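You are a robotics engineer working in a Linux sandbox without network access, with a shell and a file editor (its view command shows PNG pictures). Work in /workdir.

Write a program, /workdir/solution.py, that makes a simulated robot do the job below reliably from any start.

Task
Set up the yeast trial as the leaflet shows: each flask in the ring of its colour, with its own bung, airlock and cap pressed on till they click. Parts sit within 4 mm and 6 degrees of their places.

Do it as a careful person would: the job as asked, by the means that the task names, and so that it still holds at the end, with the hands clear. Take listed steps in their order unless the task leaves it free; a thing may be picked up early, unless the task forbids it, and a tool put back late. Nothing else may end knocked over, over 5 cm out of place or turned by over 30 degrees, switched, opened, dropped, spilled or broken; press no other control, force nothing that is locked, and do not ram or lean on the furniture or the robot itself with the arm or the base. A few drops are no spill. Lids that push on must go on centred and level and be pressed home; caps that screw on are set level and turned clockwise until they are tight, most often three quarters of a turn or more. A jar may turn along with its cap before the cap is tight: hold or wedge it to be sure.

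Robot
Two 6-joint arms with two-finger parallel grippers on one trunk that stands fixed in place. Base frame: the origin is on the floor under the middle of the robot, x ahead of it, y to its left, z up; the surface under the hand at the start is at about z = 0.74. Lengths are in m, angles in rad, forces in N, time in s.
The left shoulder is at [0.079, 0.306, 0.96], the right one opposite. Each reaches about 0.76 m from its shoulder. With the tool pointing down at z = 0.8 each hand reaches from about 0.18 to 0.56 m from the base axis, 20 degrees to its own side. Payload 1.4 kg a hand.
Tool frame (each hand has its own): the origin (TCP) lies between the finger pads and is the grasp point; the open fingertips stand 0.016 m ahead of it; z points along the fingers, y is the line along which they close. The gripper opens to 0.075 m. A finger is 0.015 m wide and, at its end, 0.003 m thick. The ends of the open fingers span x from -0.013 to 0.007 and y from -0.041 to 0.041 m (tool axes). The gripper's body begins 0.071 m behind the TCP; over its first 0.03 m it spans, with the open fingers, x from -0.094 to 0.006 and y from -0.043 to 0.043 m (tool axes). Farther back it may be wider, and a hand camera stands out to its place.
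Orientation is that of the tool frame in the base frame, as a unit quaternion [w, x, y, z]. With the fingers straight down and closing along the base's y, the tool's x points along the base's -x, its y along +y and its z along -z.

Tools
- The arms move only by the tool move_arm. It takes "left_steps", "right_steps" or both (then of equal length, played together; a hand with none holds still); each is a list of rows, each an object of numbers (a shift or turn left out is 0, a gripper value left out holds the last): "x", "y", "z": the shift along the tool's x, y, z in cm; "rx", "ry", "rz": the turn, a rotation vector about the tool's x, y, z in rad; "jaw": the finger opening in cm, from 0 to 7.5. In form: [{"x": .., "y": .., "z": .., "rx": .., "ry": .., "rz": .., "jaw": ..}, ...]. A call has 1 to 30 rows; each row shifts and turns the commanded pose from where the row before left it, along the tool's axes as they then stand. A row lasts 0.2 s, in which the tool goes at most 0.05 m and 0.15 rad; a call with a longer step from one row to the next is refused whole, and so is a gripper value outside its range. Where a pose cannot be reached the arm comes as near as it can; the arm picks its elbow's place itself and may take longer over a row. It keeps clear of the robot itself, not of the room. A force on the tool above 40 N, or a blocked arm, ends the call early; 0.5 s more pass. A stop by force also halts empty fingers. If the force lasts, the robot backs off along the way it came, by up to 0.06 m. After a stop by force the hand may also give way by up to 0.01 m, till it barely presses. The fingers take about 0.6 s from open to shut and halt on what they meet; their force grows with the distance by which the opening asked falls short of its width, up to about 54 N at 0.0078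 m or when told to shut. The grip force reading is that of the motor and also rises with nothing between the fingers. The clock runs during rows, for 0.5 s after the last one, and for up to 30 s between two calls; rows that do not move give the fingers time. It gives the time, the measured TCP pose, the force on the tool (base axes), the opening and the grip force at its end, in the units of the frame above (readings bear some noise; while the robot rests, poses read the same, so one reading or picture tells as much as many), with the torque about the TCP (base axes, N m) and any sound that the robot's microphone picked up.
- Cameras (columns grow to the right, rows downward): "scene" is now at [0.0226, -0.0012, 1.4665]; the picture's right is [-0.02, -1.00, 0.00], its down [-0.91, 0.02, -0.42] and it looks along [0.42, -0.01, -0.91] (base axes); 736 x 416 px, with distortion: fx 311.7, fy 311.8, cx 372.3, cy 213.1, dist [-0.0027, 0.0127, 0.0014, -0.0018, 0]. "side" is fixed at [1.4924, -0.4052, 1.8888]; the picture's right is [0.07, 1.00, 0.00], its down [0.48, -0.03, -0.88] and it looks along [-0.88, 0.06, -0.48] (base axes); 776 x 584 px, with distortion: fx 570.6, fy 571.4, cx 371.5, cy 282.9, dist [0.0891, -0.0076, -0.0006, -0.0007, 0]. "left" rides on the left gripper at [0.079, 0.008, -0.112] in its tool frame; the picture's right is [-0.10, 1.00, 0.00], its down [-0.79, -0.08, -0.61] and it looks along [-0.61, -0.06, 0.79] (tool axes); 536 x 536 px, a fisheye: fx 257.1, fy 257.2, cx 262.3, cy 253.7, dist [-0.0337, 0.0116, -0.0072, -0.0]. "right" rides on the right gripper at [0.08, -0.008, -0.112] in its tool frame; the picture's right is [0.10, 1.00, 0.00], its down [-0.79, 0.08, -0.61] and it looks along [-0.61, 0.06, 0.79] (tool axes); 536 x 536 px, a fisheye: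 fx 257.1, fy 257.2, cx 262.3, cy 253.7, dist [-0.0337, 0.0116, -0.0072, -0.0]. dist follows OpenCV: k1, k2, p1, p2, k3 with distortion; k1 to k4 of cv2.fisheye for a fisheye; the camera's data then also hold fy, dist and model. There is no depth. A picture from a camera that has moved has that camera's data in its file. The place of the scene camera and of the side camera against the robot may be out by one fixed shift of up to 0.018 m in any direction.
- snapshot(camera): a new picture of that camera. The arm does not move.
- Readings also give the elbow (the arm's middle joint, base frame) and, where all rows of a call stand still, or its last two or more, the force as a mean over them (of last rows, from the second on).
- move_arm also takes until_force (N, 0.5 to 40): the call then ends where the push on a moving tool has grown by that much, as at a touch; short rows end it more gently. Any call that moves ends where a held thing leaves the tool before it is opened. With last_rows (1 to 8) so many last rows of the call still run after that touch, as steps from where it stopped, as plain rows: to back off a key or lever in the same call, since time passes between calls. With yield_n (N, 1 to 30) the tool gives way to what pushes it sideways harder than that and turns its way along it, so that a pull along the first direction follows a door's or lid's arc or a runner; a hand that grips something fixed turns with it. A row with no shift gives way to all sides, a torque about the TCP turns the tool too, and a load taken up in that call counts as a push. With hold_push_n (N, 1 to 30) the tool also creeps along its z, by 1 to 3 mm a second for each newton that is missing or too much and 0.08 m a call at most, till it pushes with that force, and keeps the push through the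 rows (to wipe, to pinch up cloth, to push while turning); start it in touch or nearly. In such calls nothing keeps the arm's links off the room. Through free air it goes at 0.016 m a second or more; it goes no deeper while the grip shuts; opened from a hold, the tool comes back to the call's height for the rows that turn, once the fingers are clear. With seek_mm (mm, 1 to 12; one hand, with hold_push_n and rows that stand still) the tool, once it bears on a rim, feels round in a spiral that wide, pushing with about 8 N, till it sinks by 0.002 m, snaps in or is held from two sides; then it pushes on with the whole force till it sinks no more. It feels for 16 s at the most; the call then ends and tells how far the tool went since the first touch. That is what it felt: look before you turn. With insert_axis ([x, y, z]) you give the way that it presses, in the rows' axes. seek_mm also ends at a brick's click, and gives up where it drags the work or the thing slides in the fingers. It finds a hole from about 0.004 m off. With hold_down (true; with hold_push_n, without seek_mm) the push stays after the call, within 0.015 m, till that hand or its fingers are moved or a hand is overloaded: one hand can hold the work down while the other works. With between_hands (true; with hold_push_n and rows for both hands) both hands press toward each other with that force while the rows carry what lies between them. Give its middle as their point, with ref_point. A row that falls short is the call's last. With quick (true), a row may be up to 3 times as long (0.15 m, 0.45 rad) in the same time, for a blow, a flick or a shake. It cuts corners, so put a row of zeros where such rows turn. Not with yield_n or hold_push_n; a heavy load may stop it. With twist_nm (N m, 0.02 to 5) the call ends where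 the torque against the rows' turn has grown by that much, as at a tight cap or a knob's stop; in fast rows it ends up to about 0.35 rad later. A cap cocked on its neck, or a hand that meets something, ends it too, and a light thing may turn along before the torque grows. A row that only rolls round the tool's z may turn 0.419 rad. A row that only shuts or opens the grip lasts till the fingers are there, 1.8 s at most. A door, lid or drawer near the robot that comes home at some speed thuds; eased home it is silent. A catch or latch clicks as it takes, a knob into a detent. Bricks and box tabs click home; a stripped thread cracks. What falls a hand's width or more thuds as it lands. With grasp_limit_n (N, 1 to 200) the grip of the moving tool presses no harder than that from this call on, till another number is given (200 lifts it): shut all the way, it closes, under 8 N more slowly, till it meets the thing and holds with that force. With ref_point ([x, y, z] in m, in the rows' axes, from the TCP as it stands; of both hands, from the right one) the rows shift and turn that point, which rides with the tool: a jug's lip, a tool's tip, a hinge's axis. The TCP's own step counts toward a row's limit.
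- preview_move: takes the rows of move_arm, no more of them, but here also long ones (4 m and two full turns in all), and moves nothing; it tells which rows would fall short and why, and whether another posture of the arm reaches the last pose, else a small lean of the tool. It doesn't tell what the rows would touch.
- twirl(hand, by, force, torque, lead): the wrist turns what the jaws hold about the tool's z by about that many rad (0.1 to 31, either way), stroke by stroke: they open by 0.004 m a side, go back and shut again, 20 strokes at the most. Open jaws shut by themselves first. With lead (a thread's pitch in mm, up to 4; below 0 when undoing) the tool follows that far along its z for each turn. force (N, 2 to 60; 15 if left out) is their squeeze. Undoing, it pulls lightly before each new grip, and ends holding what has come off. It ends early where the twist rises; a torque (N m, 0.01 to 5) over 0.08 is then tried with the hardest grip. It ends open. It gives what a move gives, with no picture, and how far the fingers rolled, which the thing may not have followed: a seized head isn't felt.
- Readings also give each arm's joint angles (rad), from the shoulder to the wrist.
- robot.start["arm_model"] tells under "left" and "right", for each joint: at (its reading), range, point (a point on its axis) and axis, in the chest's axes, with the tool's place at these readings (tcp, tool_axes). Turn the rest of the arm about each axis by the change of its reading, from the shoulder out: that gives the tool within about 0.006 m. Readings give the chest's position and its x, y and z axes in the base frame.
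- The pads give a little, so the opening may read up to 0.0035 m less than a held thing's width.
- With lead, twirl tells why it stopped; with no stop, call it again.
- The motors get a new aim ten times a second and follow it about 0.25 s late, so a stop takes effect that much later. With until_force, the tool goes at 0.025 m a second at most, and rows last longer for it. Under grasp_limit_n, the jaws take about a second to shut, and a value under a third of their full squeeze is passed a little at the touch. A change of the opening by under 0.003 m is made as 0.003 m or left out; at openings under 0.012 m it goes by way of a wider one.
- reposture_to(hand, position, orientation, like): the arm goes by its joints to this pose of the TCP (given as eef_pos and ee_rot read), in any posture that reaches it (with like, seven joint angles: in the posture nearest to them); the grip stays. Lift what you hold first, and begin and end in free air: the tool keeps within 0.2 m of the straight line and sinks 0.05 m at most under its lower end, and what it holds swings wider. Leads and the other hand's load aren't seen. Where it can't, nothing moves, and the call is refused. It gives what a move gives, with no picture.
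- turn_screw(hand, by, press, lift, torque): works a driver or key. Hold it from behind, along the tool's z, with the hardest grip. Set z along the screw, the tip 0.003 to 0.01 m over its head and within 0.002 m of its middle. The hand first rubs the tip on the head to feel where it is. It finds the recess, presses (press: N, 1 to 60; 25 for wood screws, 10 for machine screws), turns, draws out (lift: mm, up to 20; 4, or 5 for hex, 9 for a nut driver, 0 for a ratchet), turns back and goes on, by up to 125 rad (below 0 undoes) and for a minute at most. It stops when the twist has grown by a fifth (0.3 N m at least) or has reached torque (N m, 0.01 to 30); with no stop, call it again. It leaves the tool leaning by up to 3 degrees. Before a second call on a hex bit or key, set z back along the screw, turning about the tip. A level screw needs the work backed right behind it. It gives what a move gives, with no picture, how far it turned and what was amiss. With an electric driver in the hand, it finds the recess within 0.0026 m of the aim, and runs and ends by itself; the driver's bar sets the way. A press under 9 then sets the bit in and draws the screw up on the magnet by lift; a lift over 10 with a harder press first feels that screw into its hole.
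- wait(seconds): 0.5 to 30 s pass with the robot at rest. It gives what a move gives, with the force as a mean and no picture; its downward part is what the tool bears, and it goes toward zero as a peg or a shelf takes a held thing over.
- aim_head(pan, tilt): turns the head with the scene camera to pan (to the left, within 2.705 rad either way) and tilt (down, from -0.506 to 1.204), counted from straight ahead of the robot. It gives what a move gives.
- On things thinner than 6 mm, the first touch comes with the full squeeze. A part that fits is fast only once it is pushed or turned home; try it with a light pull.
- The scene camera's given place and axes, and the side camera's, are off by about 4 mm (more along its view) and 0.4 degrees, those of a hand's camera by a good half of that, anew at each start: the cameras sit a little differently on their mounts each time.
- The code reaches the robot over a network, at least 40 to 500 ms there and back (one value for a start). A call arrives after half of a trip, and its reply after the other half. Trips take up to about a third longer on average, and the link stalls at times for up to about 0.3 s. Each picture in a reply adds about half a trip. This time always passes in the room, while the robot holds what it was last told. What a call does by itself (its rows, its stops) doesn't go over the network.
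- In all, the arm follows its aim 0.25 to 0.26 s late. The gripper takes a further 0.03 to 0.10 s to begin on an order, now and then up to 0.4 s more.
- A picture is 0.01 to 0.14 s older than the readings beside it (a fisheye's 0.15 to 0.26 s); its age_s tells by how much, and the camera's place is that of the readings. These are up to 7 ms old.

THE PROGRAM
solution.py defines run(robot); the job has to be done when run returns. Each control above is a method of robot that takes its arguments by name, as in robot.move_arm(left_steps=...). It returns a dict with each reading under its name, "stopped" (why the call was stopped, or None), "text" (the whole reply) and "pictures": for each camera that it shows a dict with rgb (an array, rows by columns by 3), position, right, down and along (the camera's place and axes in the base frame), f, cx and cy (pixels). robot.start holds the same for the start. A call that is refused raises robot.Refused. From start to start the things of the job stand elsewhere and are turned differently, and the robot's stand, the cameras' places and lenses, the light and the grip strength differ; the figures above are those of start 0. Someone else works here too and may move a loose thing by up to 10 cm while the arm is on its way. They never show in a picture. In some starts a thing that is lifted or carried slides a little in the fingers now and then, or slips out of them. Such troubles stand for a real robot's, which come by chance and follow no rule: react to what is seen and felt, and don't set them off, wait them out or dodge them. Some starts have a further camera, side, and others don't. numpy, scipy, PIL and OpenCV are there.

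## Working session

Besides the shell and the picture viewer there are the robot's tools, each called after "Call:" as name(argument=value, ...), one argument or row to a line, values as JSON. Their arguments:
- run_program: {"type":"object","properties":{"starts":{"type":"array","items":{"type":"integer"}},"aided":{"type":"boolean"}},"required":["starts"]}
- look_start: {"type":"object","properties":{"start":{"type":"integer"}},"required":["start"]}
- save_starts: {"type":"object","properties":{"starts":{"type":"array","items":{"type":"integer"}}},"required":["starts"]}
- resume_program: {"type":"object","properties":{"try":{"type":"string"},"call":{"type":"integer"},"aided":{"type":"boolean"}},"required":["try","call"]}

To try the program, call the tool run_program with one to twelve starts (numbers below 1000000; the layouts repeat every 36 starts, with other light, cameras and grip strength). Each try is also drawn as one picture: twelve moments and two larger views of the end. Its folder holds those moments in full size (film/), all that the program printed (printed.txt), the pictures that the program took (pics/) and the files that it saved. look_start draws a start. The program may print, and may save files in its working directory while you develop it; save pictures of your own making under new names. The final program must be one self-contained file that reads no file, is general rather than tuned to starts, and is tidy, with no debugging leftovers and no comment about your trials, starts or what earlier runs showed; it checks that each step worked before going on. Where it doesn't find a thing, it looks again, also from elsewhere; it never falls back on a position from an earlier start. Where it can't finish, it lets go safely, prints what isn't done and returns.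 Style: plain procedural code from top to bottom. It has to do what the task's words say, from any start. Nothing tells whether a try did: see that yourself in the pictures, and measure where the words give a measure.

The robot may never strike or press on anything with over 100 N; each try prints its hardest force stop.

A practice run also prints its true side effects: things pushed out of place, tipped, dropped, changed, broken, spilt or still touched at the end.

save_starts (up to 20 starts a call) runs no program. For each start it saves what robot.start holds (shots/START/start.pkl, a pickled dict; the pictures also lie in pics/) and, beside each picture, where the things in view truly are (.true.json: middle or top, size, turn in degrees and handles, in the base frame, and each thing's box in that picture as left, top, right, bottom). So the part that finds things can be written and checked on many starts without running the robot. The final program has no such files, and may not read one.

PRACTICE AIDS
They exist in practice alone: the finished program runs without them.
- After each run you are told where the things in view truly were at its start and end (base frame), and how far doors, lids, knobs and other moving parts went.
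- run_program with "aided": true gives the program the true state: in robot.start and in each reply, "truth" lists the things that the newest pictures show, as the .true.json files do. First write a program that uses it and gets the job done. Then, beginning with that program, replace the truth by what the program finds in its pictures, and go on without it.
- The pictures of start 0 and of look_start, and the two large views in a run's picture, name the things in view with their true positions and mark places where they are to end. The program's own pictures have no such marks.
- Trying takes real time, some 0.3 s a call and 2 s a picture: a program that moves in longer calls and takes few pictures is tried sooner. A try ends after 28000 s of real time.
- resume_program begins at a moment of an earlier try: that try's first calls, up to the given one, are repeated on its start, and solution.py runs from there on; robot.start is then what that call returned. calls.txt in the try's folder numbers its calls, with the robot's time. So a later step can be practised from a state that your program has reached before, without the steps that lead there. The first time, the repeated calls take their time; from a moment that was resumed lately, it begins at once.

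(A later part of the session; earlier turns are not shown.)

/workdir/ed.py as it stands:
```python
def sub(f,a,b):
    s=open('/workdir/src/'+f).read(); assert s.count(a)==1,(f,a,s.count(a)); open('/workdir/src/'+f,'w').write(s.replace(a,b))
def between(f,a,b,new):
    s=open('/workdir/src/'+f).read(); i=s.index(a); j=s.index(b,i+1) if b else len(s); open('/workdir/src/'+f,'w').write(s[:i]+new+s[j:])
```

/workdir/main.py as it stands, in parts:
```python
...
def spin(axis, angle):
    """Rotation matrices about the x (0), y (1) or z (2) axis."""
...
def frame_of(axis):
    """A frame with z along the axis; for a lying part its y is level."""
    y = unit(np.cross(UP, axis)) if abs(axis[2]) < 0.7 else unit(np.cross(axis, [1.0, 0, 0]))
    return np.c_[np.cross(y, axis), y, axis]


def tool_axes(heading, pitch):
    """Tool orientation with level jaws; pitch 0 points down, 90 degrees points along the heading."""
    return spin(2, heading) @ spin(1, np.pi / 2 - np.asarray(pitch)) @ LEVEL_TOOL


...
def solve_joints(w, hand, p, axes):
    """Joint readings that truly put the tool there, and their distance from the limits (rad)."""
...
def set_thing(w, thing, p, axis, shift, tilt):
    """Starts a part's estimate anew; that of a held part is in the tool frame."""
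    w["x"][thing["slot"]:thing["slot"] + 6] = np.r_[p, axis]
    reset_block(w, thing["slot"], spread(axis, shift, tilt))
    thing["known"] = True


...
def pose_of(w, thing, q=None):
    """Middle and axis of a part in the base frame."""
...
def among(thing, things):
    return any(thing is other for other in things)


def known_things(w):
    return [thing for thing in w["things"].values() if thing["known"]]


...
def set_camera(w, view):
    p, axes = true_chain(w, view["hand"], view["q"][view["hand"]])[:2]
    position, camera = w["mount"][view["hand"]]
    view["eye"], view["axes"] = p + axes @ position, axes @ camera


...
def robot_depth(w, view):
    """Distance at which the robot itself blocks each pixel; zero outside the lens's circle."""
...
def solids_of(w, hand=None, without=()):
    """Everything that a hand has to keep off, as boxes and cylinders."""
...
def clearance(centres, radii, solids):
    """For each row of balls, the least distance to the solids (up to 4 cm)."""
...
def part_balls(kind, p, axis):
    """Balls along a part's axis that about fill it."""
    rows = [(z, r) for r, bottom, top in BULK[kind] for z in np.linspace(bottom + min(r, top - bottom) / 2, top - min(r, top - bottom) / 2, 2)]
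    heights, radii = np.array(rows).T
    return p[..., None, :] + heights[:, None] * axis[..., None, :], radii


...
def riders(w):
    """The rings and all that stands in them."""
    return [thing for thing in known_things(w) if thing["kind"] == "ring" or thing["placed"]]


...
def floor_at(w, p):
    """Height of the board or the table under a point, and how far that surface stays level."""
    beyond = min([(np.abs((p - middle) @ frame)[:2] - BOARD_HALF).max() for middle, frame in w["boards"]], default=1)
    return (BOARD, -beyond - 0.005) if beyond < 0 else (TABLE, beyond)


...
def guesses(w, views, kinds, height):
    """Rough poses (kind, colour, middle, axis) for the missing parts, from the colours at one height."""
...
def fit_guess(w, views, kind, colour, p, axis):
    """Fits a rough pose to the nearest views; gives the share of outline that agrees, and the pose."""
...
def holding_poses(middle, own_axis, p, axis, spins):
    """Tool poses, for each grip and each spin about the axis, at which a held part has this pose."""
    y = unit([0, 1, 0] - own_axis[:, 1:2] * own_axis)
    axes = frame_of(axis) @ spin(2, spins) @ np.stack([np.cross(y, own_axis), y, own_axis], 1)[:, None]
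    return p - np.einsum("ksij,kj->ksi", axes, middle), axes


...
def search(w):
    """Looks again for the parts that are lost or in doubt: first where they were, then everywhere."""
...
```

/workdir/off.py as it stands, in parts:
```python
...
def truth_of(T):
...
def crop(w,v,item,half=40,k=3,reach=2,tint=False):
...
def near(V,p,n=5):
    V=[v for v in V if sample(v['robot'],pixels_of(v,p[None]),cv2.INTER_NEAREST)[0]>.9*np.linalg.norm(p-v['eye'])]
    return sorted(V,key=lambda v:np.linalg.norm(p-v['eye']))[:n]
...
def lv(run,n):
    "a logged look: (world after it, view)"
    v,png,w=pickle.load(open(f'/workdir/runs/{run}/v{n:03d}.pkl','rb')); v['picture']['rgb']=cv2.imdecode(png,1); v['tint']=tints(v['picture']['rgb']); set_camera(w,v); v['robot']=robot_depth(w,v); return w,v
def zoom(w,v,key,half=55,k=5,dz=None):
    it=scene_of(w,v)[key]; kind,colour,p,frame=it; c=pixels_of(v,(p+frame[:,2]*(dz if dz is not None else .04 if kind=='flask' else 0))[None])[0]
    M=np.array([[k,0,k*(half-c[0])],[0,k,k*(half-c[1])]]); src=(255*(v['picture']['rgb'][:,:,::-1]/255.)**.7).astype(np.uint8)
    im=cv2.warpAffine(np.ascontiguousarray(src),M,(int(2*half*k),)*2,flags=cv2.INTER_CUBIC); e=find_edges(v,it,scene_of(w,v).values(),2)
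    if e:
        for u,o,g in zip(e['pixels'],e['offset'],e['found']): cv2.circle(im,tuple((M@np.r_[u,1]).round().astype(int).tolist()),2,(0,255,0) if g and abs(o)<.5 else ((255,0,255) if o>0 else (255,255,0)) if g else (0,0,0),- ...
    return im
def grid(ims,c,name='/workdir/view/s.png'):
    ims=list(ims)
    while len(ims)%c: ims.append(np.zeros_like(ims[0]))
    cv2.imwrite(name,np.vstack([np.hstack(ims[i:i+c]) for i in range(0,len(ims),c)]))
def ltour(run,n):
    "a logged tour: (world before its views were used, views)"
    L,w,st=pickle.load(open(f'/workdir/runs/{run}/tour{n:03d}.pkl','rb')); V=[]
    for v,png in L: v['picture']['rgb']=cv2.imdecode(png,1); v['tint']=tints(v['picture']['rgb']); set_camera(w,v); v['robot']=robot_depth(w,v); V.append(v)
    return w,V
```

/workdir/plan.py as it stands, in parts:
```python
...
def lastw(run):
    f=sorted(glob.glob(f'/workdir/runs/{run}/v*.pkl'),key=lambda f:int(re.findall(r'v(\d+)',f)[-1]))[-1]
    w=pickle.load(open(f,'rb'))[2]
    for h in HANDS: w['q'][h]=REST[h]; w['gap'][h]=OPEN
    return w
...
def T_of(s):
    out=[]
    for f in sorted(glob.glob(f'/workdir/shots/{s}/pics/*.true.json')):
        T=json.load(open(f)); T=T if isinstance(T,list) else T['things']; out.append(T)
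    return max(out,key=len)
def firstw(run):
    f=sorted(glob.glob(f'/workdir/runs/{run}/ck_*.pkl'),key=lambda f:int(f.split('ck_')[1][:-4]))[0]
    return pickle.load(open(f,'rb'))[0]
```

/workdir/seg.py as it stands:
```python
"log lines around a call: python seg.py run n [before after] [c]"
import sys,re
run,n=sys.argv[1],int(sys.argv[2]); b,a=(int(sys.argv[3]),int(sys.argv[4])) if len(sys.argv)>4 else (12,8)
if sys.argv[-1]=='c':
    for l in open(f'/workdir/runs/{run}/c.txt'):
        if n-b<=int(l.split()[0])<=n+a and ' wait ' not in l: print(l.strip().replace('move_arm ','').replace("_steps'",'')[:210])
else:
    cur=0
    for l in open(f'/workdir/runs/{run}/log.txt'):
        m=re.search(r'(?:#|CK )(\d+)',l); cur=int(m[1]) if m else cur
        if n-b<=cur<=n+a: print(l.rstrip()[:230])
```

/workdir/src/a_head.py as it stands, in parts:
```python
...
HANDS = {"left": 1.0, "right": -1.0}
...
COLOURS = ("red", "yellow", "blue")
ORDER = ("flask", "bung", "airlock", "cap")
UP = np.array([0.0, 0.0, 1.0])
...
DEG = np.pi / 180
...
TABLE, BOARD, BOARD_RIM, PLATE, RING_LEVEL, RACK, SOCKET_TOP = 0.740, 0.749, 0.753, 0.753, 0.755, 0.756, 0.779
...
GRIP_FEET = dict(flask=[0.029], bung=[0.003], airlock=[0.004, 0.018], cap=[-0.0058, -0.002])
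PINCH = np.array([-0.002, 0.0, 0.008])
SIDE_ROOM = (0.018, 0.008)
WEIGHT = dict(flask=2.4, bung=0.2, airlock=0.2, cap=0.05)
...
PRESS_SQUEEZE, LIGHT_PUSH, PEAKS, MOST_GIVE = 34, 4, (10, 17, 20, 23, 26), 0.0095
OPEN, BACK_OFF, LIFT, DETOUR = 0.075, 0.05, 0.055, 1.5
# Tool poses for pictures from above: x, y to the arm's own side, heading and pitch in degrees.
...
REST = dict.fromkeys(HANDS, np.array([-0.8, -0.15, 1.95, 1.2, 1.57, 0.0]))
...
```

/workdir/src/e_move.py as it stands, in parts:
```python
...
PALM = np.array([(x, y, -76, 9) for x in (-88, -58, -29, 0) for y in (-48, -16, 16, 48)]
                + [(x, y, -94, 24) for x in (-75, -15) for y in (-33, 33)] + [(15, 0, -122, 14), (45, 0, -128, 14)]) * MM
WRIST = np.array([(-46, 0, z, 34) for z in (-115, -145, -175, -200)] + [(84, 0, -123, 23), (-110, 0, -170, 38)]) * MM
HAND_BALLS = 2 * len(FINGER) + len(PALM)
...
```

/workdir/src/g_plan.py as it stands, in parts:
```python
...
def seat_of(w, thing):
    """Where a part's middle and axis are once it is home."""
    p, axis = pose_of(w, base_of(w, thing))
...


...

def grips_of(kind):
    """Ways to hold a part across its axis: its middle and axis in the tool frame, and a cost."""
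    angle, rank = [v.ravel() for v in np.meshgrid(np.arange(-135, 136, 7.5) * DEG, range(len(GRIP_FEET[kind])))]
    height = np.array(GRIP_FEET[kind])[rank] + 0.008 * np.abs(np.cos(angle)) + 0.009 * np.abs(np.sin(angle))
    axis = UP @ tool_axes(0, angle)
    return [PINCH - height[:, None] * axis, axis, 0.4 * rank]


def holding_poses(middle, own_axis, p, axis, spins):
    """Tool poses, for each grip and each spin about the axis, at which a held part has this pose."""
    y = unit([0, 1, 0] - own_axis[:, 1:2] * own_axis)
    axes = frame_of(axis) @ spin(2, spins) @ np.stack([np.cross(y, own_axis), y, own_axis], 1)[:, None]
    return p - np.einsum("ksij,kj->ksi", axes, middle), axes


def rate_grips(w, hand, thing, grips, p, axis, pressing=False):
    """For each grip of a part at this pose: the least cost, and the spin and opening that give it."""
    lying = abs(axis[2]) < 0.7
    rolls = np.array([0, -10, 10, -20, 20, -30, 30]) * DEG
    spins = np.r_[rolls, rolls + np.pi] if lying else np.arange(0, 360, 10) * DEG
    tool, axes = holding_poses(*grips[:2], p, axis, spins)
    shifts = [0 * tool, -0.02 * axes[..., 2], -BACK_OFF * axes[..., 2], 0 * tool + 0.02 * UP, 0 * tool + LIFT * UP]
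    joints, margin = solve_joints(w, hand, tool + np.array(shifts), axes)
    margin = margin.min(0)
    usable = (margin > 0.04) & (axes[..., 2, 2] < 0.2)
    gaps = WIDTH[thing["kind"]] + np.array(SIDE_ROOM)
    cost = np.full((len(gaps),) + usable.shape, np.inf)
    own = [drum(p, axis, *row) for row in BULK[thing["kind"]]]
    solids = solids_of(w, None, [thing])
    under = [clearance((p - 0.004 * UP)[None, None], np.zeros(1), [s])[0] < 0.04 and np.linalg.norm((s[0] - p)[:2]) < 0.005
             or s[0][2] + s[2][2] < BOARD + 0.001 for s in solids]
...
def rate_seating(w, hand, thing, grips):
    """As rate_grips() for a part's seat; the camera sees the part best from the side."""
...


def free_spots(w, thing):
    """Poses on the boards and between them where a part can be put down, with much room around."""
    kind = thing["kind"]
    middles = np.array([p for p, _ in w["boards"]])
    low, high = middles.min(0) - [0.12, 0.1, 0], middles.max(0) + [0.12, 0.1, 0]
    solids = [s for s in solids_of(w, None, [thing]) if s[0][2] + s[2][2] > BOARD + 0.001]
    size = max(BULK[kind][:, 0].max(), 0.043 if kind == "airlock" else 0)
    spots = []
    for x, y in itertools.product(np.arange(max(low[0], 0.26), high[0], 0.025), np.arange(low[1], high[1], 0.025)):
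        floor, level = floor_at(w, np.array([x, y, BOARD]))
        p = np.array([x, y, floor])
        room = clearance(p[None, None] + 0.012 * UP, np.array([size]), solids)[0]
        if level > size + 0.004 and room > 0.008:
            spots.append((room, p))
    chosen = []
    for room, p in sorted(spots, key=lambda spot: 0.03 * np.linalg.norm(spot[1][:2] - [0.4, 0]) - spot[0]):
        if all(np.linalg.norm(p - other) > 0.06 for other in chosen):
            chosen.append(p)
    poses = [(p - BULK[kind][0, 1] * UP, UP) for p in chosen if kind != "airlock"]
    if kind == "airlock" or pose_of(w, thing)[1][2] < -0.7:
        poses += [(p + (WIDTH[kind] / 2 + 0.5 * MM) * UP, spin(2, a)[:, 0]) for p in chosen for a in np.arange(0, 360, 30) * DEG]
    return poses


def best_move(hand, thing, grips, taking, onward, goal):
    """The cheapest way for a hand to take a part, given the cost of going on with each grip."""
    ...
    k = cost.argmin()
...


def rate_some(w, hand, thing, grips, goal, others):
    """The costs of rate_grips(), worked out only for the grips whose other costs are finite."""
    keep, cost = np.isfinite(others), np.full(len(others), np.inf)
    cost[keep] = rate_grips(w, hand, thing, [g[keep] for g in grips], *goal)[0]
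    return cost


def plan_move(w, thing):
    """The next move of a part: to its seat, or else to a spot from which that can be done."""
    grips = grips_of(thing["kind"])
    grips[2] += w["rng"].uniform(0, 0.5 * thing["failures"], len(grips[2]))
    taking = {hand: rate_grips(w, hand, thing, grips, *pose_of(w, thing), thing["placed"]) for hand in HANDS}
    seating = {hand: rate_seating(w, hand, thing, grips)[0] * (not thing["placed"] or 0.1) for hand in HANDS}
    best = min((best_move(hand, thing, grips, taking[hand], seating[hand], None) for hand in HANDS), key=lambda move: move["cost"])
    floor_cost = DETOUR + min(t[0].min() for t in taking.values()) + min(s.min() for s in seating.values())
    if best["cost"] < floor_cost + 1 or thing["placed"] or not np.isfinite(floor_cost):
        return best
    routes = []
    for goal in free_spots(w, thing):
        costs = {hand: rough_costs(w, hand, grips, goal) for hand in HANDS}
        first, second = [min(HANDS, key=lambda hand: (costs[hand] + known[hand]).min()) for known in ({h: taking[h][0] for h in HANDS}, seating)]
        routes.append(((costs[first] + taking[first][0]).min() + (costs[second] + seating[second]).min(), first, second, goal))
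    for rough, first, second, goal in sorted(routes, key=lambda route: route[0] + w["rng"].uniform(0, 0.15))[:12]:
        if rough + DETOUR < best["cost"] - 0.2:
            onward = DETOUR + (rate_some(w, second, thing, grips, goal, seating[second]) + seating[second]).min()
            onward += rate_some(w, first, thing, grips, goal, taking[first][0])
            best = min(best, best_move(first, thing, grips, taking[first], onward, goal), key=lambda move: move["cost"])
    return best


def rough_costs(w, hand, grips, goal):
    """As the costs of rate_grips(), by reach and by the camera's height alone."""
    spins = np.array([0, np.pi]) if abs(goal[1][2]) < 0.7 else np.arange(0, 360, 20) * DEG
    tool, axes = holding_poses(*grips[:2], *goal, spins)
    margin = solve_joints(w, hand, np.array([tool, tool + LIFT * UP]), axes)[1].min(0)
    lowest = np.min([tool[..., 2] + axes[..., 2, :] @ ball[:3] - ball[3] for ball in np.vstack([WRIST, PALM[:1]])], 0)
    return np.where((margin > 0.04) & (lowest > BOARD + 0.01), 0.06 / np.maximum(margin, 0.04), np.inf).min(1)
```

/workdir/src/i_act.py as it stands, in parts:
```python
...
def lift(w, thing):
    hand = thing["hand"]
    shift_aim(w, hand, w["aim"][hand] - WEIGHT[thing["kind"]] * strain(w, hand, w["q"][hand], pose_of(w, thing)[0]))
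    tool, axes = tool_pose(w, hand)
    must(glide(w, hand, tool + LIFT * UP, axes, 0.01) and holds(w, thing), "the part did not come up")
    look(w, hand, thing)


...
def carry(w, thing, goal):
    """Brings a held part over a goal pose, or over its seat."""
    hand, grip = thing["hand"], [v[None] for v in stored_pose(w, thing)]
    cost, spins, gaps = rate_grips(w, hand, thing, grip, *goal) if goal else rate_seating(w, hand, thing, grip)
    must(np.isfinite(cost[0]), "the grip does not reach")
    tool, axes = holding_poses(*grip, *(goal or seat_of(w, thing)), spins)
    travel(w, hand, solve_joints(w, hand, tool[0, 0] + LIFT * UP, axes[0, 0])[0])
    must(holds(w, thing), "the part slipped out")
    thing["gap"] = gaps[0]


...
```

```bash
cd /workdir; cat > t11.py <<'E'
from plan import *
w=lastw('021_start4'); w['x'][:42]=0
for s in range(36):
    tr=truth_of([T_of(s)]); out=[]
    for kind,z in (('flask',.814),('bung',.872),('airlock',.907),('cap',.946)):
        worst=None
        for c in COLOURS:
            p=np.r_[tr['ring',c]['centre'][:2],z]; angle=np.arange(0,90,1)*DEG
            foot=GRIP_FEET[kind][0]; height=foot+.008*np.cos(angle)+.009*np.sin(angle); axis=UP@tool_axes(0,angle)
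            tool,axes=holding_poses(PINCH-height[:,None]*axis,axis,p,UP,np.arange(0,360,10)*DEG)
            r=[]
            for lift in (.055,DEPTH[kind]+.016):
                ok=np.any([(solve_joints(w,h,np.array([tool,tool+lift*UP]),axes)[1].min(0)>.04).any(1) for h in HANDS],0)
                r.append(int(np.argmax(ok)) if ok.any() else 99)
            if worst is None or r>worst[0]: worst=(r,p)
        out.append(worst[0])
    if out[-1][0]>30: print(s,worst[1][:2],out)
E
OPENBLAS_NUM_THREADS=1 python t11.py
```

```text
1 [0.616 0.133] [[29, 27], [32, 30], [36, 34], [39, 36]]
2 [0.611 0.123] [[29, 27], [32, 30], [35, 34], [39, 36]]
3 [0.577 0.017] [[31, 29], [34, 32], [38, 36], [41, 38]]
4 [0.652 0.109] [[38, 36], [41, 39], [44, 43], [47, 44]]
5 [ 0.57  -0.037] [[28, 26], [31, 29], [35, 33], [38, 35]]
7 [ 0.538 -0.019] [[24, 22], [27, 25], [31, 29], [34, 31]]
8 [0.539 0.009] [[25, 23], [28, 26], [32, 30], [35, 32]]
9 [ 0.591 -0.15 ] [[23, 21], [26, 24], [30, 28], [34, 30]]
10 [0.587 0.173] [[21, 19], [24, 22], [28, 26], [32, 28]]
12 [0.517 0.007] [[21, 19], [24, 22], [28, 26], [32, 28]]
14 [0.605 0.037] [[35, 33], [37, 35], [41, 39], [44, 41]]
17 [ 0.566 -0.01 ] [[30, 28], [33, 31], [36, 35], [40, 37]]
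18 [0.559 0.084] [[21, 20], [25, 22], [29, 27], [32, 29]]
19 [ 0.563 -0.065] [[24, 22], [27, 25], [31, 29], [34, 31]]
20 [ 0.594 -0.001] [[36, 34], [39, 37], [42, 41], [45, 42]]
22 [0.596 0.012] [[35, 34], [38, 36], [42, 40], [45, 42]]
23 [0.558 0.02 ] [[27, 26], [30, 28], [34, 32], [37, 34]]
28 [ 0.618 -0.044] [[37, 35], [39, 37], [43, 41], [46, 43]]
30 [ 0.539 -0.028] [[23, 21], [26, 24], [30, 28], [33, 30]]
34 [ 0.569 -0.028] [[29, 27], [32, 29], [35, 34], [39, 35]]
35 [ 0.578 -0.124] [[22, 20], [25, 23], [29, 28], [33, 29]]
```

```bash
cd /workdir; cat ed.py; OPENBLAS_NUM_THREADS=1 python - <<'E'
from plan import *
P={k:[] for k in ORDER}
for s in range(36):
    for (k,c),t in truth_of([T_of(s)]).items():
        if k!='ring': P[k].append(t['centre']+[t['tilt'],s])
for k,v in P.items():
    v=np.array(v); print(k,len(v),'x',np.sort(v[:,0])[[0,1,2,3,-4,-3,-2,-1]],'y',np.sort(v[:,1])[[0,1,2,-3,-2,-1]])
    if k in('bung','cap','flask'): print('  tilted',[(int(r[4]),r[:3].tolist(),int(r[3])) for r in v if r[3]>3])
    else: print('  odd',[(int(r[4]),r[:3].tolist(),int(r[3])) for r in v if r[0]>.62 or r[0]<.3 or r[1]<-.55 or 3<r[3]<85 or r[3]>97])
E
```

```text
def sub(f,a,b):
    s=open('/workdir/src/'+f).read(); assert s.count(a)==1,(f,a,s.count(a)); open('/workdir/src/'+f,'w').write(s.replace(a,b))
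def between(f,a,b,new):
    s=open('/workdir/src/'+f).read(); i=s.index(a); j=s.index(b,i+1) if b else len(s); open('/workdir/src/'+f,'w').write(s[:i]+new+s[j:])
flask 108 x [0.25  0.335 0.341 0.36  0.636 0.639 0.641 0.651] y [0.098 0.101 0.142 0.524 0.542 0.549]
  tilted []
bung 108 x [0.19  0.242 0.252 0.257 0.623 0.645 0.653 0.679] y [0.102 0.108 0.121 0.523 0.529 0.549]
  tilted [(0, [0.19, 0.324, 0.755], 75), (10, [0.29, 0.523, 0.756], 90), (18, [0.29, 0.507, 0.755], 75), (19, [0.302, 0.102, 0.755], 75), (28, [0.336, 0.249, 0.755], 75), (32, [0.311, 0.463, 0.756], 90)]
airlock 108 x [0.222 0.233 0.242 0.256 0.64  0.65  0.669 0.675] y [-0.532 -0.526 -0.526 -0.068 -0.037  0.007]
  odd [(0, [0.256, -0.249, 0.765], 90), (0, [0.222, -0.334, 0.768], 95), (1, [0.634, -0.214, 0.765], 91), (1, [0.669, -0.082, 0.757], 92), (3, [0.398, -0.376, 0.766], 81), (4, [0.633, -0.355, 0.756], 92), (4, [0.64, -0.151, 0.765], 90), (5, [0.611, -0.364, 0.766], 82), (8, [0.626, -0.276, 0.765], 90), (8, [0.612, -0.452, 0.765], 84), (10, [0.6, -0.132, 0.765], 82), (11, [0.531, -0.325, 0.766], 80), (12, [0.424, -0.386, 0.766], 84), (15, [0.242, -0.167, 0.757], 65), (17, [0.506, -0.384, 0.766], 82), (17, [0.629, -0.279, 0.765], 85), (20, [0.65, -0.264, 0.765], 90), (20, [0.632, -0.463, 0.765], 84), (24, [0.468, -0.273, 0.762], 98), (25, [0.516, -0.491, 0.765], 84), (28, [0.675, -0.345, 0.769], 95), (32, [0.276, -0.381, 0.769], 96), (33, [0.233, -0.405, 0.765], 85), (34, [0.378, -0.217, 0.765], 82), (34, [0.621, -0.245, 0.766], 78), (35, [0.607, -0.444, 0.765], 84)]
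cap 108 x [0.261 0.278 0.297 0.3   0.651 0.652 0.655 0.673] y [-0.513 -0.503 -0.499 -0.135 -0.131 -0.094]
  tilted []
```

```bash
cd /workdir; cp -r src /tmp/src_021; python - <<'E'
from ed import *
sub('a_head.py','''PINCH = np.array([-0.002, 0.0, 0.008])
''','''MAKESHIFT_FEET = dict(flask=[0.029, 0.04], bung=[-0.004, 0.003], airlock=[-0.01, 0.002, 0.014, 0.026], cap=[-0.002, 0.001])
PINCH, TIP_PINCH = np.array([-0.002, 0.0, 0.008]), np.array([-0.002, 0.0, 0.012])
''')
sub('a_head.py','OPEN, BACK_OFF, LIFT, DETOUR = 0.075, 0.05, 0.055, 1.5','''OPEN, BACK_OFF, DETOUR = 0.075, 0.05, 1.5
LIFT = dict(flask=0.05, bung=0.04, airlock=0.044, cap=0.032)''')
sub('e_move.py','(84, 0, -123, 23)','(84, 0, -124, 21)')
between('g_plan.py','def grips_of','def holding_poses','''def grips_of(feet, pinch):
    """Ways to hold a part across its axis: its middle and axis in the tool frame, and a cost."""
    angle, foot = [v.ravel() for v in np.meshgrid(np.arange(-135, 136, 5) * DEG, feet)]
    height = foot + (0.016 - pinch[2]) * np.abs(np.cos(angle)) + 0.009 * np.abs(np.sin(angle))
    axis = UP @ tool_axes(0, angle)
    return [pinch - height[:, None] * axis, axis, 0.4 * (foot > feet[0]) + 150 * (pinch[2] - PINCH[2])]


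def makeshift_grips(kind):
    """More grips, good enough to move a part out of an awkward place."""
    middle, axis, cost = [np.concatenate(v) for v in zip(*[grips_of(MAKESHIFT_FEET[kind], pinch) for pinch in (PINCH, TIP_PINCH)])]
    return [middle, axis, cost + 0.5]


''')
sub('g_plan.py','np.array([0, -10, 10, -20, 20, -30, 30]) * DEG','np.arange(-40, 41, 10) * DEG')
sub('g_plan.py','0 * tool + LIFT * UP]\n    joints','0 * tool + LIFT[thing["kind"]] * UP]\n    joints')
sub('g_plan.py','''    if kind == "airlock" or pose_of(w, thing)[1][2] < -0.7:''','''    if kind == "airlock" or kind == "bung" and pose_of(w, thing)[1][2] < 0.7:''')
between('g_plan.py','def rate_some',None,'''def rate_some(w, hand, thing, grips, goal, others):
    """The costs of rate_grips(), worked out only for the grips whose other costs are finite."""
    keep, cost = np.isfinite(others), np.full(len(others), np.inf)
    cost[keep] = rate_grips(w, hand, thing, [g[keep] for g in grips], *goal)[0]
    return cost


def rough_choice(w, kind, grips, goal, others):
    """The least cost of holding a part at a goal, by reach and height alone, on top of other costs; and the hand."""
    choices = []
    for hand in HANDS:
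        keep = np.isfinite(others[hand])
        spins = np.array([0, np.pi]) if abs(goal[1][2]) < 0.7 else np.arange(0, 360, 20) * DEG
        tool, axes = holding_poses(grips[0][keep], grips[1][keep], *goal, spins)
        margin = solve_joints(w, hand, np.array([tool, tool + LIFT[kind] * UP]), axes)[1].min(0)
        lowest = np.min([tool[..., 2] + axes[..., 2, :] @ ball[:3] - ball[3] for ball in np.vstack([WRIST, PALM[:1]])], 0)
        cost = np.where((margin > 0.04) & (lowest > BOARD + 0.008), 0.06 / np.maximum(margin, 0.04), np.inf)
        choices.append(((cost + others[hand][keep, None]).min(initial=np.inf), hand))
    return min(choices)


def plan_detour(w, thing, grips, goals, seating, best):
    """A move to one of the goals, from which the part can be taken anew, if that is cheaper than the best so far."""
    last_grips = grips_of(GRIP_FEET[thing["kind"]], PINCH)
    taking = {hand: rate_grips(w, hand, thing, grips, *pose_of(w, thing)) for hand in HANDS}
    costs = {hand: taking[hand][0] + grips[2] for hand in HANDS}
    if DETOUR + 1 + np.min(list(costs.values())) + np.min(list(seating.values())) >= best["cost"]:
        return best
    routes = [(rough_choice(w, thing["kind"], grips, goal, costs), rough_choice(w, thing["kind"], last_grips, goal, seating), goal) for goal in goals]
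    routes.sort(key=lambda route: route[0][0] + route[1][0] + w["rng"].uniform(0, 0.15))
    for n, ((there, first), (on, second), goal) in enumerate(routes[:60]):
        if there + on + DETOUR < best["cost"] - 0.2 and (n < 12 or np.isinf(best["cost"])):
            onward = DETOUR + (rate_some(w, second, thing, last_grips, goal, seating[second]) + seating[second]).min()
            onward += rate_some(w, first, thing, grips, goal, costs[first])
            best = min(best, best_move(first, thing, grips, taking[first], onward, goal), key=lambda move: move["cost"])
    return best


def plan_move(w, thing):
    """The next move of a part: to its seat, or else to a spot from which that can be done."""
    grips = grips_of(GRIP_FEET[thing["kind"]], PINCH)
    grips[2] += w["rng"].uniform(0, 0.5 * thing["failures"], len(grips[2]))
    taking = {hand: rate_grips(w, hand, thing, grips, *pose_of(w, thing), thing["placed"]) for hand in HANDS}
    seating = {hand: rate_seating(w, hand, thing, grips)[0] * (not thing["placed"] or 0.1) for hand in HANDS}
    best = min((best_move(hand, thing, grips, taking[hand], seating[hand], None) for hand in HANDS), key=lambda move: move["cost"])
    for first_grips, extra in ((grips, 0), (makeshift_grips(thing["kind"]), 2)):
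        if not thing["placed"] and best["cost"] > DETOUR + 1 + extra + np.min(list(seating.values())):
            best = plan_detour(w, thing, first_grips, free_spots(w, thing), seating, best)
    return best


def plan_clearing(w, thing):
    """A move that takes a loose part away from beside one that cannot be gripped."""
    p, best = pose_of(w, thing)[0], dict(cost=np.inf)
    loose = [other for other in known_things(w) if other is not thing and not among(other, riders(w))]
    for other in sorted(loose, key=lambda other: np.linalg.norm(pose_of(w, other)[0] - p)):
        if np.isinf(best["cost"]) and np.linalg.norm(pose_of(w, other)[0] - p) < 0.15:
            goals = [goal for goal in free_spots(w, other) if np.linalg.norm(goal[0] - p) > 0.17]
            anyhow = dict.fromkeys(HANDS, grips_of(GRIP_FEET[other["kind"]], PINCH)[2])
            best = plan_detour(w, other, makeshift_grips(other["kind"]), goals, anyhow, best)
    return best


''')
sub('i_act.py','tool + LIFT * UP, axes, 0.01)','tool + LIFT[thing["kind"]] * UP, axes, 0.01)')
sub('i_act.py','tool[0, 0] + LIFT * UP','tool[0, 0] + LIFT[thing["kind"]] * UP')
E
./build.sh
cat > t4.py <<'E'
"offline planning on real surveyed worlds: python t4.py run..."
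from plan import *
def gam(m): a=m['grip'][1][0]; return np.degrees(np.arctan2(-a[0],-a[2]))
def short(m): return f"{m['hand'][0].upper()}{gam(m):.0f}({m['cost']:.1f})"
if __name__=='__main__':
  for run in sys.argv[1:]:
    w=firstw(run); t0=time.time(); out=run
    for h in HANDS: w['q'][h]=REST[h]
    for k in ORDER:
        out+=' |'
        for t in sorted([w['things'][k,c] for c in COLOURS],key=lambda t:-seat_of(w,t)[0][0]):
            out+=' '
            for n in range(4):
                m=plan_move(w,t)
                if not np.isfinite(m['cost']):
                    m=plan_clearing(w,t); out+='*'
                    if not np.isfinite(m['cost']): out+='NONE'; break
                out+=short(m)
                if m['goal'] is None: break
                set_thing(w,m['thing'],*m['goal'],.001,.01)
            set_thing(w,t,*seat_of(w,t),.001,.01); t['placed']=True
    print(out,f'{time.time()-t0:.0f}s',flush=True)
E
export OPENBLAS_NUM_THREADS=1; python t4.py 021_start{0,1,4,9} & python t4.py 021_start{10,13,15,17}; wait
```

```text
021_start10 | L45(0.3) L35(0.2) L45(0.3) | L45(0.8) L-50(1.4) L30(0.5) | R85(2.4) R135(3.2)L65(0.9) R90(3.2) | R25(2.6)L40(0.8) R50(1.1) L30(0.6) 20s
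021_start0 | L35(0.2) L30(0.2) L30(0.2) | L-115(4.5)L50(0.7) L15(0.4) L5(0.4) | R85(1.3) R-90(3.9)R70(1.0) R65(1.3) | R20(0.5) R20(0.4) R30(1.0) 24s
021_start13 | L30(0.2) L30(0.2) L35(0.2) | L25(0.5) R-120(3.2)R85(1.1) L15(0.3) | R95(3.1) L-55(1.1) R130(2.6)L65(0.8) | L40(1.2) L45(0.8) R35(0.6) 22s
021_start1 | L50(0.3) L30(0.2) L30(0.2) | L35(0.8) L20(0.5) L15(0.3) | R100(2.1) R130(3.8)L85(1.1) R135(5.9)L80(1.0) | R25(2.6)L40(0.9) L55(1.0) L35(0.6) 22s
021_start4 | L50(0.3) L35(0.2) L35(0.2) | L45(1.5) L25(0.6) L15(0.5) | R120(3.6)L90(1.4) R-45(4.6)L65(0.9) R75(1.2) | R30(3.4)L55(1.5) L50(1.1) R40(1.2) 11s
021_start15 | L30(0.2) L20(0.2) L25(0.2) | L5(0.4) L5(0.4) L15(0.3) | R95(2.7) L-35(1.9) R55(1.3) | L40(0.5) R25(0.7) R20(0.4) 21s
021_start9 | L60(0.5) L50(0.3) L40(0.2) | R45(0.8) R30(0.6) R35(0.4) | R60(1.0) R90(1.6) R-45(4.8) | R45(0.8) R25(0.5) R20(0.5) 10s
021_start17 | L45(0.3) L40(0.2) L30(0.2) | L55(0.9) L20(0.5) L15(0.4) | R-50(3.2) R90(1.8) R110(3.2)R60(0.8) | R40(1.1) R30(0.6) R25(0.5) 15s
```

```bash
cd /workdir; cat > t12.py <<'E'
"random placements: planner coverage"
from t4 import *
seed=int(sys.argv[1]); rng=np.random.default_rng(seed); runs=[f'021_start{s}' for s in (0,1,4,9,10,11,12,13,14,15,16,17)]+[f'020_start{s}' for s in (2,3,5,6,7,8)]
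t0=time.time(); N=0; bad=[]
while time.time()-t0<float(sys.argv[2]):
    run=runs[rng.integers(len(runs))]; w=firstw(run); kind=['flask','bung','airlock','airlock','cap'][rng.integers(5)]; col=COLOURS[rng.integers(3)]
    for h in HANDS: w['q'][h]=REST[h]
    for k in ORDER[:ORDER.index(kind)+1]:
        for c in COLOURS:
            if k!=kind or c!=col and rng.random()<.5: t=w['things'][k,c]; set_thing(w,t,*seat_of(w,t),.001,.01); t.update(placed=True,home=True)
    t=w['things'][kind,col]; o=pose_of(w,t)[0] if rng.random()<.5 else seat_of(w,t)[0]
    p=o+np.r_[rng.uniform(-.11,.11,2),0]; fl,lev=floor_at(w,p); a=rng.uniform(0,6.28)
    if kind=='airlock': axis=spin(2,a)[:,0]; p[2]=fl+.016
    elif kind=='bung' and rng.random()<.6: axis=spin(2,a)@[.966,0,.259]; p[2]=fl+.015
    else: axis=UP; p[2]=fl-BULK[kind][0,1]
    S=[s for s in solids_of(w,None,[t]) if s[0][2]+s[2][2]>fl+.005]
    c,r=part_balls(kind,p[None],axis[None])
    if clearance(c,r,S)[0]<0 or p[0]<.18 or kind!='airlock' and lev<.012: continue
    set_thing(w,t,p,axis,.001,.01); N+=1; out=''; w0=pickle.dumps(w)
    for n in range(5):
        m=plan_move(w,t)
        if not np.isfinite(m['cost']):
            m=plan_clearing(w,t); out+='*'
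            if not np.isfinite(m['cost']): out+='NONE'; break
        out+=short(m)
        if m['goal'] is None: break
        set_thing(w,m['thing'],*m['goal'],.001,.01)
    if '*' in out or n>1: print(len(bad),run,kind,col,p.round(3),axis.round(2),out,flush=True); bad.append((w0,kind,col,out))
print(N,'tried'); pickle.dump(bad,open(f'/tmp/bad{seed}.pkl','wb'))
E
export OPENBLAS_NUM_THREADS=1; python t12.py 1 400 > /tmp/o1 & python t12.py 2 400 > /tmp/o2; wait; cat /tmp/o1 /tmp/o2
```

```text
0 021_start1 bung red [0.707 0.068 0.755] [0.5  0.82 0.26] *NONE
1 020_start3 airlock red [0.657 0.065 0.756] [ 0.99 -0.11  0.  ] *NONE
2 021_start14 bung red [0.688 0.093 0.755] [ 0.02 -0.97  0.26] *L45(2.5)L-100(12.0)L60(1.0)
3 020_start2 airlock red [ 0.704 -0.038  0.756] [0.94 0.34 0.  ] *NONE
4 021_start1 airlock blue [ 0.693 -0.076  0.756] [ 0.67 -0.74  0.  ] *NONE
5 021_start10 cap blue [0.683 0.113 0.748] [0. 0. 1.] *NONE
243 tried
0 021_start16 airlock blue [0.618 0.032 0.756] [ 0.8 -0.6  0. ] *NONE
257 tried
```

```bash
cd /workdir; python seg.py 021_start13 400 130 75 | grep -v MOVED | cut -c1-190
```

```text
  look#272 r fb38/0.92 bb32/0.97 [1.1mm 0.2d] [0.9mm 0.1d] ([0.532, 0.067, 0.872], 0)
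  look#274 l fb38/0.63 bb40/0.88 [0.2mm 0.1d] [0.4mm 0.0d] ([0.532, 0.067, 0.872], 0)
  done True [ 0.1 -0.2 -0.3  0.2 -0. ] ([0.532, 0.067, 0.872], 0)
CK 274
== red bung left gam 15 cost 0.3 gap 51   t=374.7
  look#280 l br78/1.00 [0.1mm 0.0d] ([0.331, 0.549, 0.756], 0)
  look#283 l br92/0.97 [0.0mm 0.1d] ([0.331, 0.549, 0.756], 0)
  look#286 l br106/0.97 [0.0mm 0.1d] ([0.331, 0.549, 0.756], 0)
  grasped 0.0305 9.6 [-1.2 -0.  -0.6]
  look#296 l br59/0.95 [0.4mm 0.3d] ([0.33, 0.547, 0.809], 1)
  look#299 l fr15/0.93 br58/1.00 [0.5mm 0.1d] [1.5mm 0.1d] ([0.357, 0.007, 0.933], 2)
  look#303 r fr48/0.96 br41/0.88 [0.6mm 0.4d] [0.1mm 0.1d] ([0.356, 0.005, 0.902], 1)
  look#305 l fr22/0.95 br45/0.89 [0.7mm 0.1d] [0.1mm 0.0d] ([0.356, 0.005, 0.902], 1)
  look#308 r fr48/0.92 br24/0.96 [0.1mm 0.2d] [0.0mm 0.0d] ([0.36, 0.005, 0.895], 1)
  lower from [ 0.  -0.2 22.9  0.1 -0.3]
  lowered 5.5 [ 0.1  0.2  5.5 -0.4  0.2]
  give 3.7
  #320 move_arm ['heard: snap']
  pressed True Fmax 6.9 calls 7 gap 0.032 [-0.8 -0.7  1.5 -0.4  0.7]
  look#326 r fr37/0.89 br34/1.00 [0.9mm 0.2d] [0.6mm 0.1d] ([0.36, 0.006, 0.873], 1)
  look#328 l fr10/0.90 br45/0.84 [0.4mm 0.1d] [0.1mm 0.0d] ([0.36, 0.006, 0.873], 1)
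  done True [-0.3  0.6  0.7 -0.1  0. ] ([0.36, 0.006, 0.873], 1)
CK 328
== yellow bung right gam -128 cost 3.5 gap 51 PARK  t=454.4
  look#333 r by91/0.40 [0.0mm 0.1d] ([0.312, 0.251, 0.765], 0)
  look#336 r by102/0.33 [0.0mm 0.0d] ([0.312, 0.251, 0.765], 0)
  look#339 r by114/0.03 [0.0mm 0.0d] ([0.312, 0.251, 0.765], 0)
PRINT Trying again: the yellow bung is not where it was
SEARCH 341 ['yellow bung']
  missing []
CK 351
== yellow bung right gam -128 cost 3.8 gap 51 PARK  t=493.5
  look#357 r by93/0.42 [0.0mm 0.0d] ([0.312, 0.251, 0.765], 0)
  look#360 r by102/0.27 [0.0mm 0.0d] ([0.312, 0.251, 0.765], 0)
  look#363 r by116/0.28 [0.0mm 0.0d] ([0.312, 0.251, 0.765], 0)
  grasped 0.031 11.1 [ 1.9  0.  -1.8]
  look#370 r by69/0.01 [0.0mm 0.0d] ([0.313, 0.248, 0.811], 2)
PRINT Trying again: the yellow bung is not where it was
  lower from [-134.3  217.2  -77.1    4.    -3.1]
  lowered -0.1 [-136.3  218.   -92.     3.9   -3.2]
  look#384 r by94/0.45 [1.5mm 1.2d] ([0.315, 0.253, 0.765], 0)
CK 385
== yellow bung left gam 135 cost 3.1 gap 51 PARK  t=548.9
  look#389 l by88/0.62 [1.2mm 1.1d] ([0.315, 0.253, 0.765], 0)
  look#392 l by98/0.66 [0.8mm 0.7d] ([0.315, 0.253, 0.765], 0)
  look#395 l by101/0.70 [0.7mm 0.6d] ([0.314, 0.253, 0.765], 0)
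  #400 move_arm ['stopped in row 3 (left hand): the force on the tool passed its limit at 42 N (the readings are from after the stop); the commanded pose is now the measured one']
PRINT Trying again: the hand did not get to the part
CK 402
== yellow bung right gam -128 cost 4.8 gap 51 PARK  t=572.6
  look#407 r by91/0.22 [0.0mm 0.0d] ([0.311, 0.244, 0.765], 0)
  look#410 r by102/0.34 [0.0mm 0.0d] ([0.311, 0.244, 0.765], 0)
  look#413 r by114/0.01 [0.0mm 0.0d] ([0.311, 0.244, 0.765], 0)
PRINT Trying again: the yellow bung is not where it was
SEARCH 415 ['yellow bung']
  missing []
CK 425
== yellow bung right gam -128 cost 4.5 gap 51 PARK  t=610.7
  look#430 r by91/0.38 [0.9mm 0.6d] ([0.311, 0.244, 0.765], 0)
  look#433 r by102/0.31 [0.0mm 0.0d] ([0.311, 0.244, 0.765], 0)
  look#436 r by112/0.28 [0.0mm 0.0d] ([0.311, 0.244, 0.765], 0)
  grasped 0.0312 11.9 [ 1.9  0.  -0.6]
  look#443 r by60/0.37 [2.5mm 1.7d] ([0.311, 0.244, 0.816], 0)
  lower from [ -44.4 -338.6  -97.7    0.    57. ]
  lowered -1.8 [ -41.1 -336.8 -107.9   -0.1   57. ]
  look#456 r by95/0.39 [1.1mm 3.9d] ([0.407, -0.286, 0.764], 75)
  done False  ([0.407, -0.286, 0.764], 75)
CK 456
== yellow bung right gam 82 cost 1.5 gap 51   t=667.1
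  look#461 r by90/0.39 [0.3mm 1.8d] ([0.407, -0.286, 0.764], 75)
  look#464 r by105/0.40 [0.5mm 1.1d] ([0.407, -0.286, 0.764], 75)
  look#467 r by117/0.39 [0.8mm 0.8d] ([0.407, -0.286, 0.764], 75)
  grasped 0.031 11.6 [-0.8  0.   0.9]
  look#474 r by71/0.07 [0.0mm 0.0d] ([0.408, -0.286, 0.819], 75)
PRINT Trying again: the yellow bung is not where it was
  lower from [ -40.5 -339.9  -96.6    2.8   56.6]
  lowered -0.9 [ -39.2 -339.3 -107.     2.5   56.6]
```

```bash
cd /workdir; ls runs/021_start13/tour*; cat > t13.py <<'E'
from plan import *
w=firstw('021_start13'); t=w['things']['bung','yellow']; print(pose_of(w,t),t['score'])
_,V=ltour('021_start13',int(sorted(glob.glob('runs/021_start13/tour*'))[0][-7:-4]))
for v in V: set_camera(w,v); v['robot']=robot_depth(w,v)
p=pose_of(w,t)[0]; t['known']=False; ims=[]
for a in (UP,-UP):
    s,q,ax=fit_guess(w,V,'bung','yellow',p,a); print(s,q,ax)
    ims+=[crop(w,v,('bung','yellow',q,frame_of(ax)),half=28,k=4) for v in near(V,q,5)]
for g in guesses(w,V,ORDER[1:],BOARD+.01):
    if g[:2]==('bung','yellow'): r=fit_guess(w,V,*g); r[0] and print(g[2],g[3],r)
grid(ims,5)
E
OPENBLAS_NUM_THREADS=1 python t13.py
```

```text
runs/021_start13/tour038.pkl
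runs/021_start13/tour351.pkl
runs/021_start13/tour425.pkl
(array([0.307, 0.255, 0.781]), array([ 0.084, -0.077, -0.994])) 0.6968503937007874
0.6363636363636364 [0.307 0.254 0.767] [-0.009  0.011  1.   ]
0.6299212598425197 [0.307 0.254 0.78 ] [ 0.063 -0.003 -0.998]
[0.309 0.255 0.762] [0. 0. 1.] (np.float64(0.6465863453815262), array([0.308, 0.254, 0.767]), array([-0.019,  0.004,  1.   ]))
[0.309 0.255 0.762] [-0. -0. -1.] (np.float64(0.6602316602316602), array([0.307, 0.254, 0.779]), array([ 0.054,  0.009, -0.998]))
[0.309 0.255 0.76 ] [1. 0. 0.] (np.float64(0.3205574912891986), array([0.306, 0.253, 0.774]), array([ 0.997, -0.064, -0.032]))
[0.309 0.255 0.76 ] [0.5   0.866 0.   ] (np.float64(0.3176895306859206), array([0.307, 0.252, 0.771]), array([ 0.452,  0.889, -0.072]))
[0.309 0.255 0.76 ] [-0.5    0.866  0.   ] (np.float64(0.2909090909090909), array([0.309, 0.252, 0.772]), array([-0.42 ,  0.867, -0.269]))
[0.309 0.255 0.76 ] [-1.  0.  0.] (np.float64(0.33807829181494664), array([0.308, 0.254, 0.774]), array([-0.984, -0.036, -0.177]))
[0.309 0.255 0.76 ] [-0.5   -0.866  0.   ] (np.float64(0.3464285714285714), array([0.309, 0.254, 0.773]), array([-0.413, -0.908, -0.075]))
[0.309 0.255 0.76 ] [ 0.5   -0.866  0.   ] (np.float64(0.358974358974359), array([0.306, 0.256, 0.773]), array([ 0.52 , -0.845, -0.126]))
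[ 0.717 -0.033  0.762] [0. 0. 1.] (np.float64(0.10919540229885058), array([ 0.671, -0.049,  0.801]), array([-0.133, -0.005,  0.991]))
[ 0.717 -0.033  0.762] [-0. -0. -1.] (np.float64(0.17714285714285713), array([ 0.679, -0.046,  0.798]), array([-0.073,  0.006, -0.997]))
[ 0.717 -0.033  0.76 ] [1. 0. 0.] (np.float64(0.27419354838709675), array([ 0.676, -0.048,  0.796]), array([ 0.936,  0.246, -0.253]))
[ 0.717 -0.033  0.76 ] [0.5   0.866 0.   ] (np.float64(0.23979591836734693), array([ 0.678, -0.043,  0.792]), array([ 0.874,  0.387, -0.294]))
[ 0.717 -0.033  0.76 ] [-1.  0.  0.] (np.float64(0.21142857142857144), array([ 0.686, -0.046,  0.794]), array([-0.979,  0.031,  0.204]))
[ 0.717 -0.033  0.76 ] [ 0.5   -0.866  0.   ] (np.float64(0.14594594594594595), array([ 0.682, -0.04 ,  0.788]), array([ 0.473, -0.846,  0.247]))
```

View /workdir/view/s.png

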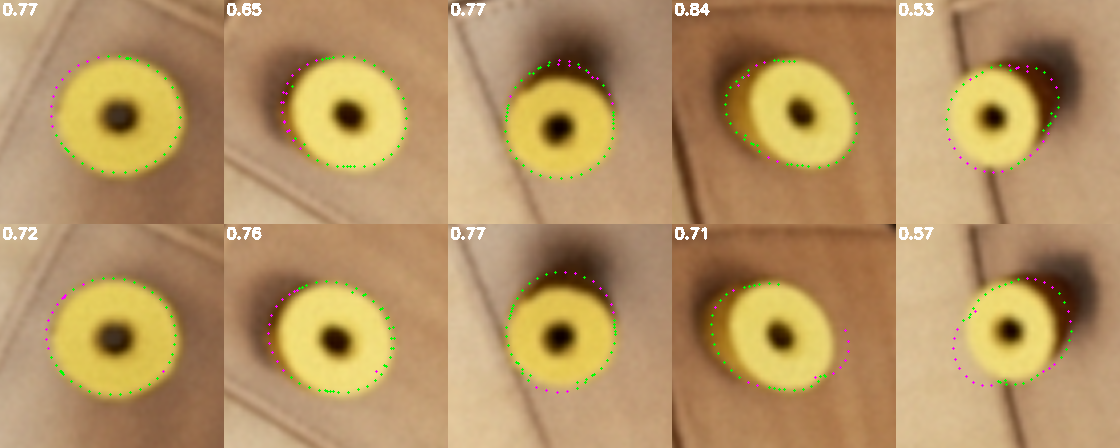

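```bash
cd /workdir; OPENBLAS_NUM_THREADS=1 python - <<'E'
import glob,re,numpy as np
rows=[];other=[]
for d in sorted(glob.glob('runs/02[01]_start*')):
    cur=None
    for l in open(d+'/log.txt'):
        if l.startswith('=='): p=l.split(); cur=p[2][0]+p[1][0]; sh=[]; ph='g'; tag=' '.join(p[1:6])+(' P' if 'PRESS' in l else '')
        elif cur and l.startswith('  look#'):
            m=re.search(r' '+cur+r'(\d+)/([\d.]+)',l)
            if m:
                if ph=='g': sh.append((int(m[1]),float(m[2])))
                elif float(m[2])<.35 and int(m[1])>=20 and '13' not in d[-2:]: other.append((d[5:],l.split()[0],cur,m[1],m[2]))
                n=l.split()[0]
        elif cur and ph=='g' and (l.startswith('  grasped') or l.startswith('PRINT')):
            ph='h'; rows.append((d[5:],n,tag,sh,l.split()[0]))
print(len(rows))
for r in rows:
    if r[3] and min(s for c,s in r[3])<.55 and 'start13' not in r[0]: print(r)
print(len(other)); print(other[:40])
E
```

```text
238
('020_start2', 'look#395', 'blue airlock right gam -45', [(97, 0.53), (100, 0.5), (89, 0.7)], 'grasped')
('020_start2', 'look#460', 'red airlock right gam 135', [(115, 0.67), (117, 0.46), (120, 0.78)], 'grasped')
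('020_start2', 'look#608', 'blue cap right gam 38', [(47, 0.79), (48, 0.69), (13, 0.0)], 'grasped')
('020_start6', 'look#398', 'blue airlock right gam -60', [(108, 0.57), (106, 0.43), (114, 0.49)], 'grasped')
('020_start7', 'look#49', 'blue flask left gam 45', [(60, 0.88), (68, 0.9), (74, 0.53)], 'grasped')
('020_start8', 'look#414', 'yellow airlock right gam -38', [(74, 0.53), (75, 0.67), (68, 0.84)], 'grasped')
('020_start8', 'look#562', 'blue airlock right gam 120', [(139, 0.64), (155, 0.52), (167, 0.5)], 'grasped')
('021_start1', 'look#425', 'yellow airlock right gam 128', [(128, 0.64), (137, 0.49), (139, 0.4)], 'grasped')
('021_start10', 'look#861', 'yellow cap left gam 30', [(77, 0.64), (90, 0.31), (101, 0.2)], 'grasped')
('021_start11', 'look#355', 'blue airlock right gam -52', [(80, 0.39), (77, 0.36), (77, 0.64)], 'grasped')
('021_start11', 'look#522', 'blue cap left gam 45', [(83, 0.86), (94, 0.57), (106, 0.46)], 'grasped')
('021_start11', 'look#575', 'yellow cap right gam 30', [(81, 0.44), (92, 0.39), (103, 0.22)], 'grasped')
('021_start14', 'look#541', 'blue airlock right gam 120', [(130, 0.82), (137, 0.68), (156, 0.42)], 'grasped')
('021_start14', 'look#729', 'red cap left gam 60 P', [(65, 0.54), (74, 0.58), (77, 0.73)], 'grasped')
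('021_start15', 'look#43', 'blue flask left gam 30', [(56, 0.0)], 'PRINT')
('021_start16', 'look#498', 'blue airlock right gam -52', [(72, 0.54), (64, 0.72), (35, 0.51)], 'grasped')
('021_start16', 'look#637', 'yellow cap right gam 38', [(81, 0.73), (94, 0.48), (105, 0.35)], 'grasped')
('021_start17', 'look#509', 'blue airlock left gam -45', [(97, 0.43), (101, 0.38), (107, 0.5)], 'grasped')
('021_start4', 'look#622', 'yellow cap left gam 53', [(80, 0.71), (93, 0.57), (104, 0.43)], 'grasped')
0
[]
```

```bash
cd /workdir; OPENBLAS_NUM_THREADS=1 python - <<'E'
from plan import *
ims=[]
for run,n,key in (('021_start10',861,('cap','yellow')),('021_start11',575,('cap','yellow')),('021_start16',637,('cap','yellow')),('021_start11',522,('cap','blue')),('021_start11',352,('airlock','blue')),('021_start17',506,('airlock','blue')),('021_start1',425,('airlock','yellow')),('021_start14',541,('airlock','blue'))):
    w,v=lv(run,n); ims.append(zoom(w,v,key,half=*[45 if key[0]=='cap' else 75][0:1],k=8 if key[0]=='cap' else 4.8) if 0 else zoom(w,v,key,45 if key[0]=='cap' else 75,4 if key[0]=='cap' else 2.4))
grid(ims,4)
E
```

```text
  File "<stdin>", line 4
    w,v=lv(run,n); ims.append(zoom(w,v,key,half=*[45 if key[0]=='cap' else 75][0:1],k=8 if key[0]=='cap' else 4.8) if 0 else zoom(w,v,key,45 if key[0]=='cap' else 75,4 if key[0]=='cap' else 2.4))
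                                                ^
SyntaxError: invalid syntax
```

```bash
cd /workdir; cat > t14.py <<'E'
from plan import *
ims=[]
for run,n,key in (('021_start10',861,('cap','yellow')),('021_start11',575,('cap','yellow')),('021_start16',637,('cap','yellow')),('021_start11',522,('cap','blue')),('021_start11',352,('airlock','blue')),('021_start17',506,('airlock','blue')),('021_start1',425,('airlock','yellow')),('021_start14',541,('airlock','blue'))):
    w,v=lv(run,n); ims.append(zoom(w,v,key,45 if key[0]=='cap' else 75,4 if key[0]=='cap' else 2.4))
grid(ims,4)
E
OPENBLAS_NUM_THREADS=1 python t14.py
```

```text
(no output)
```

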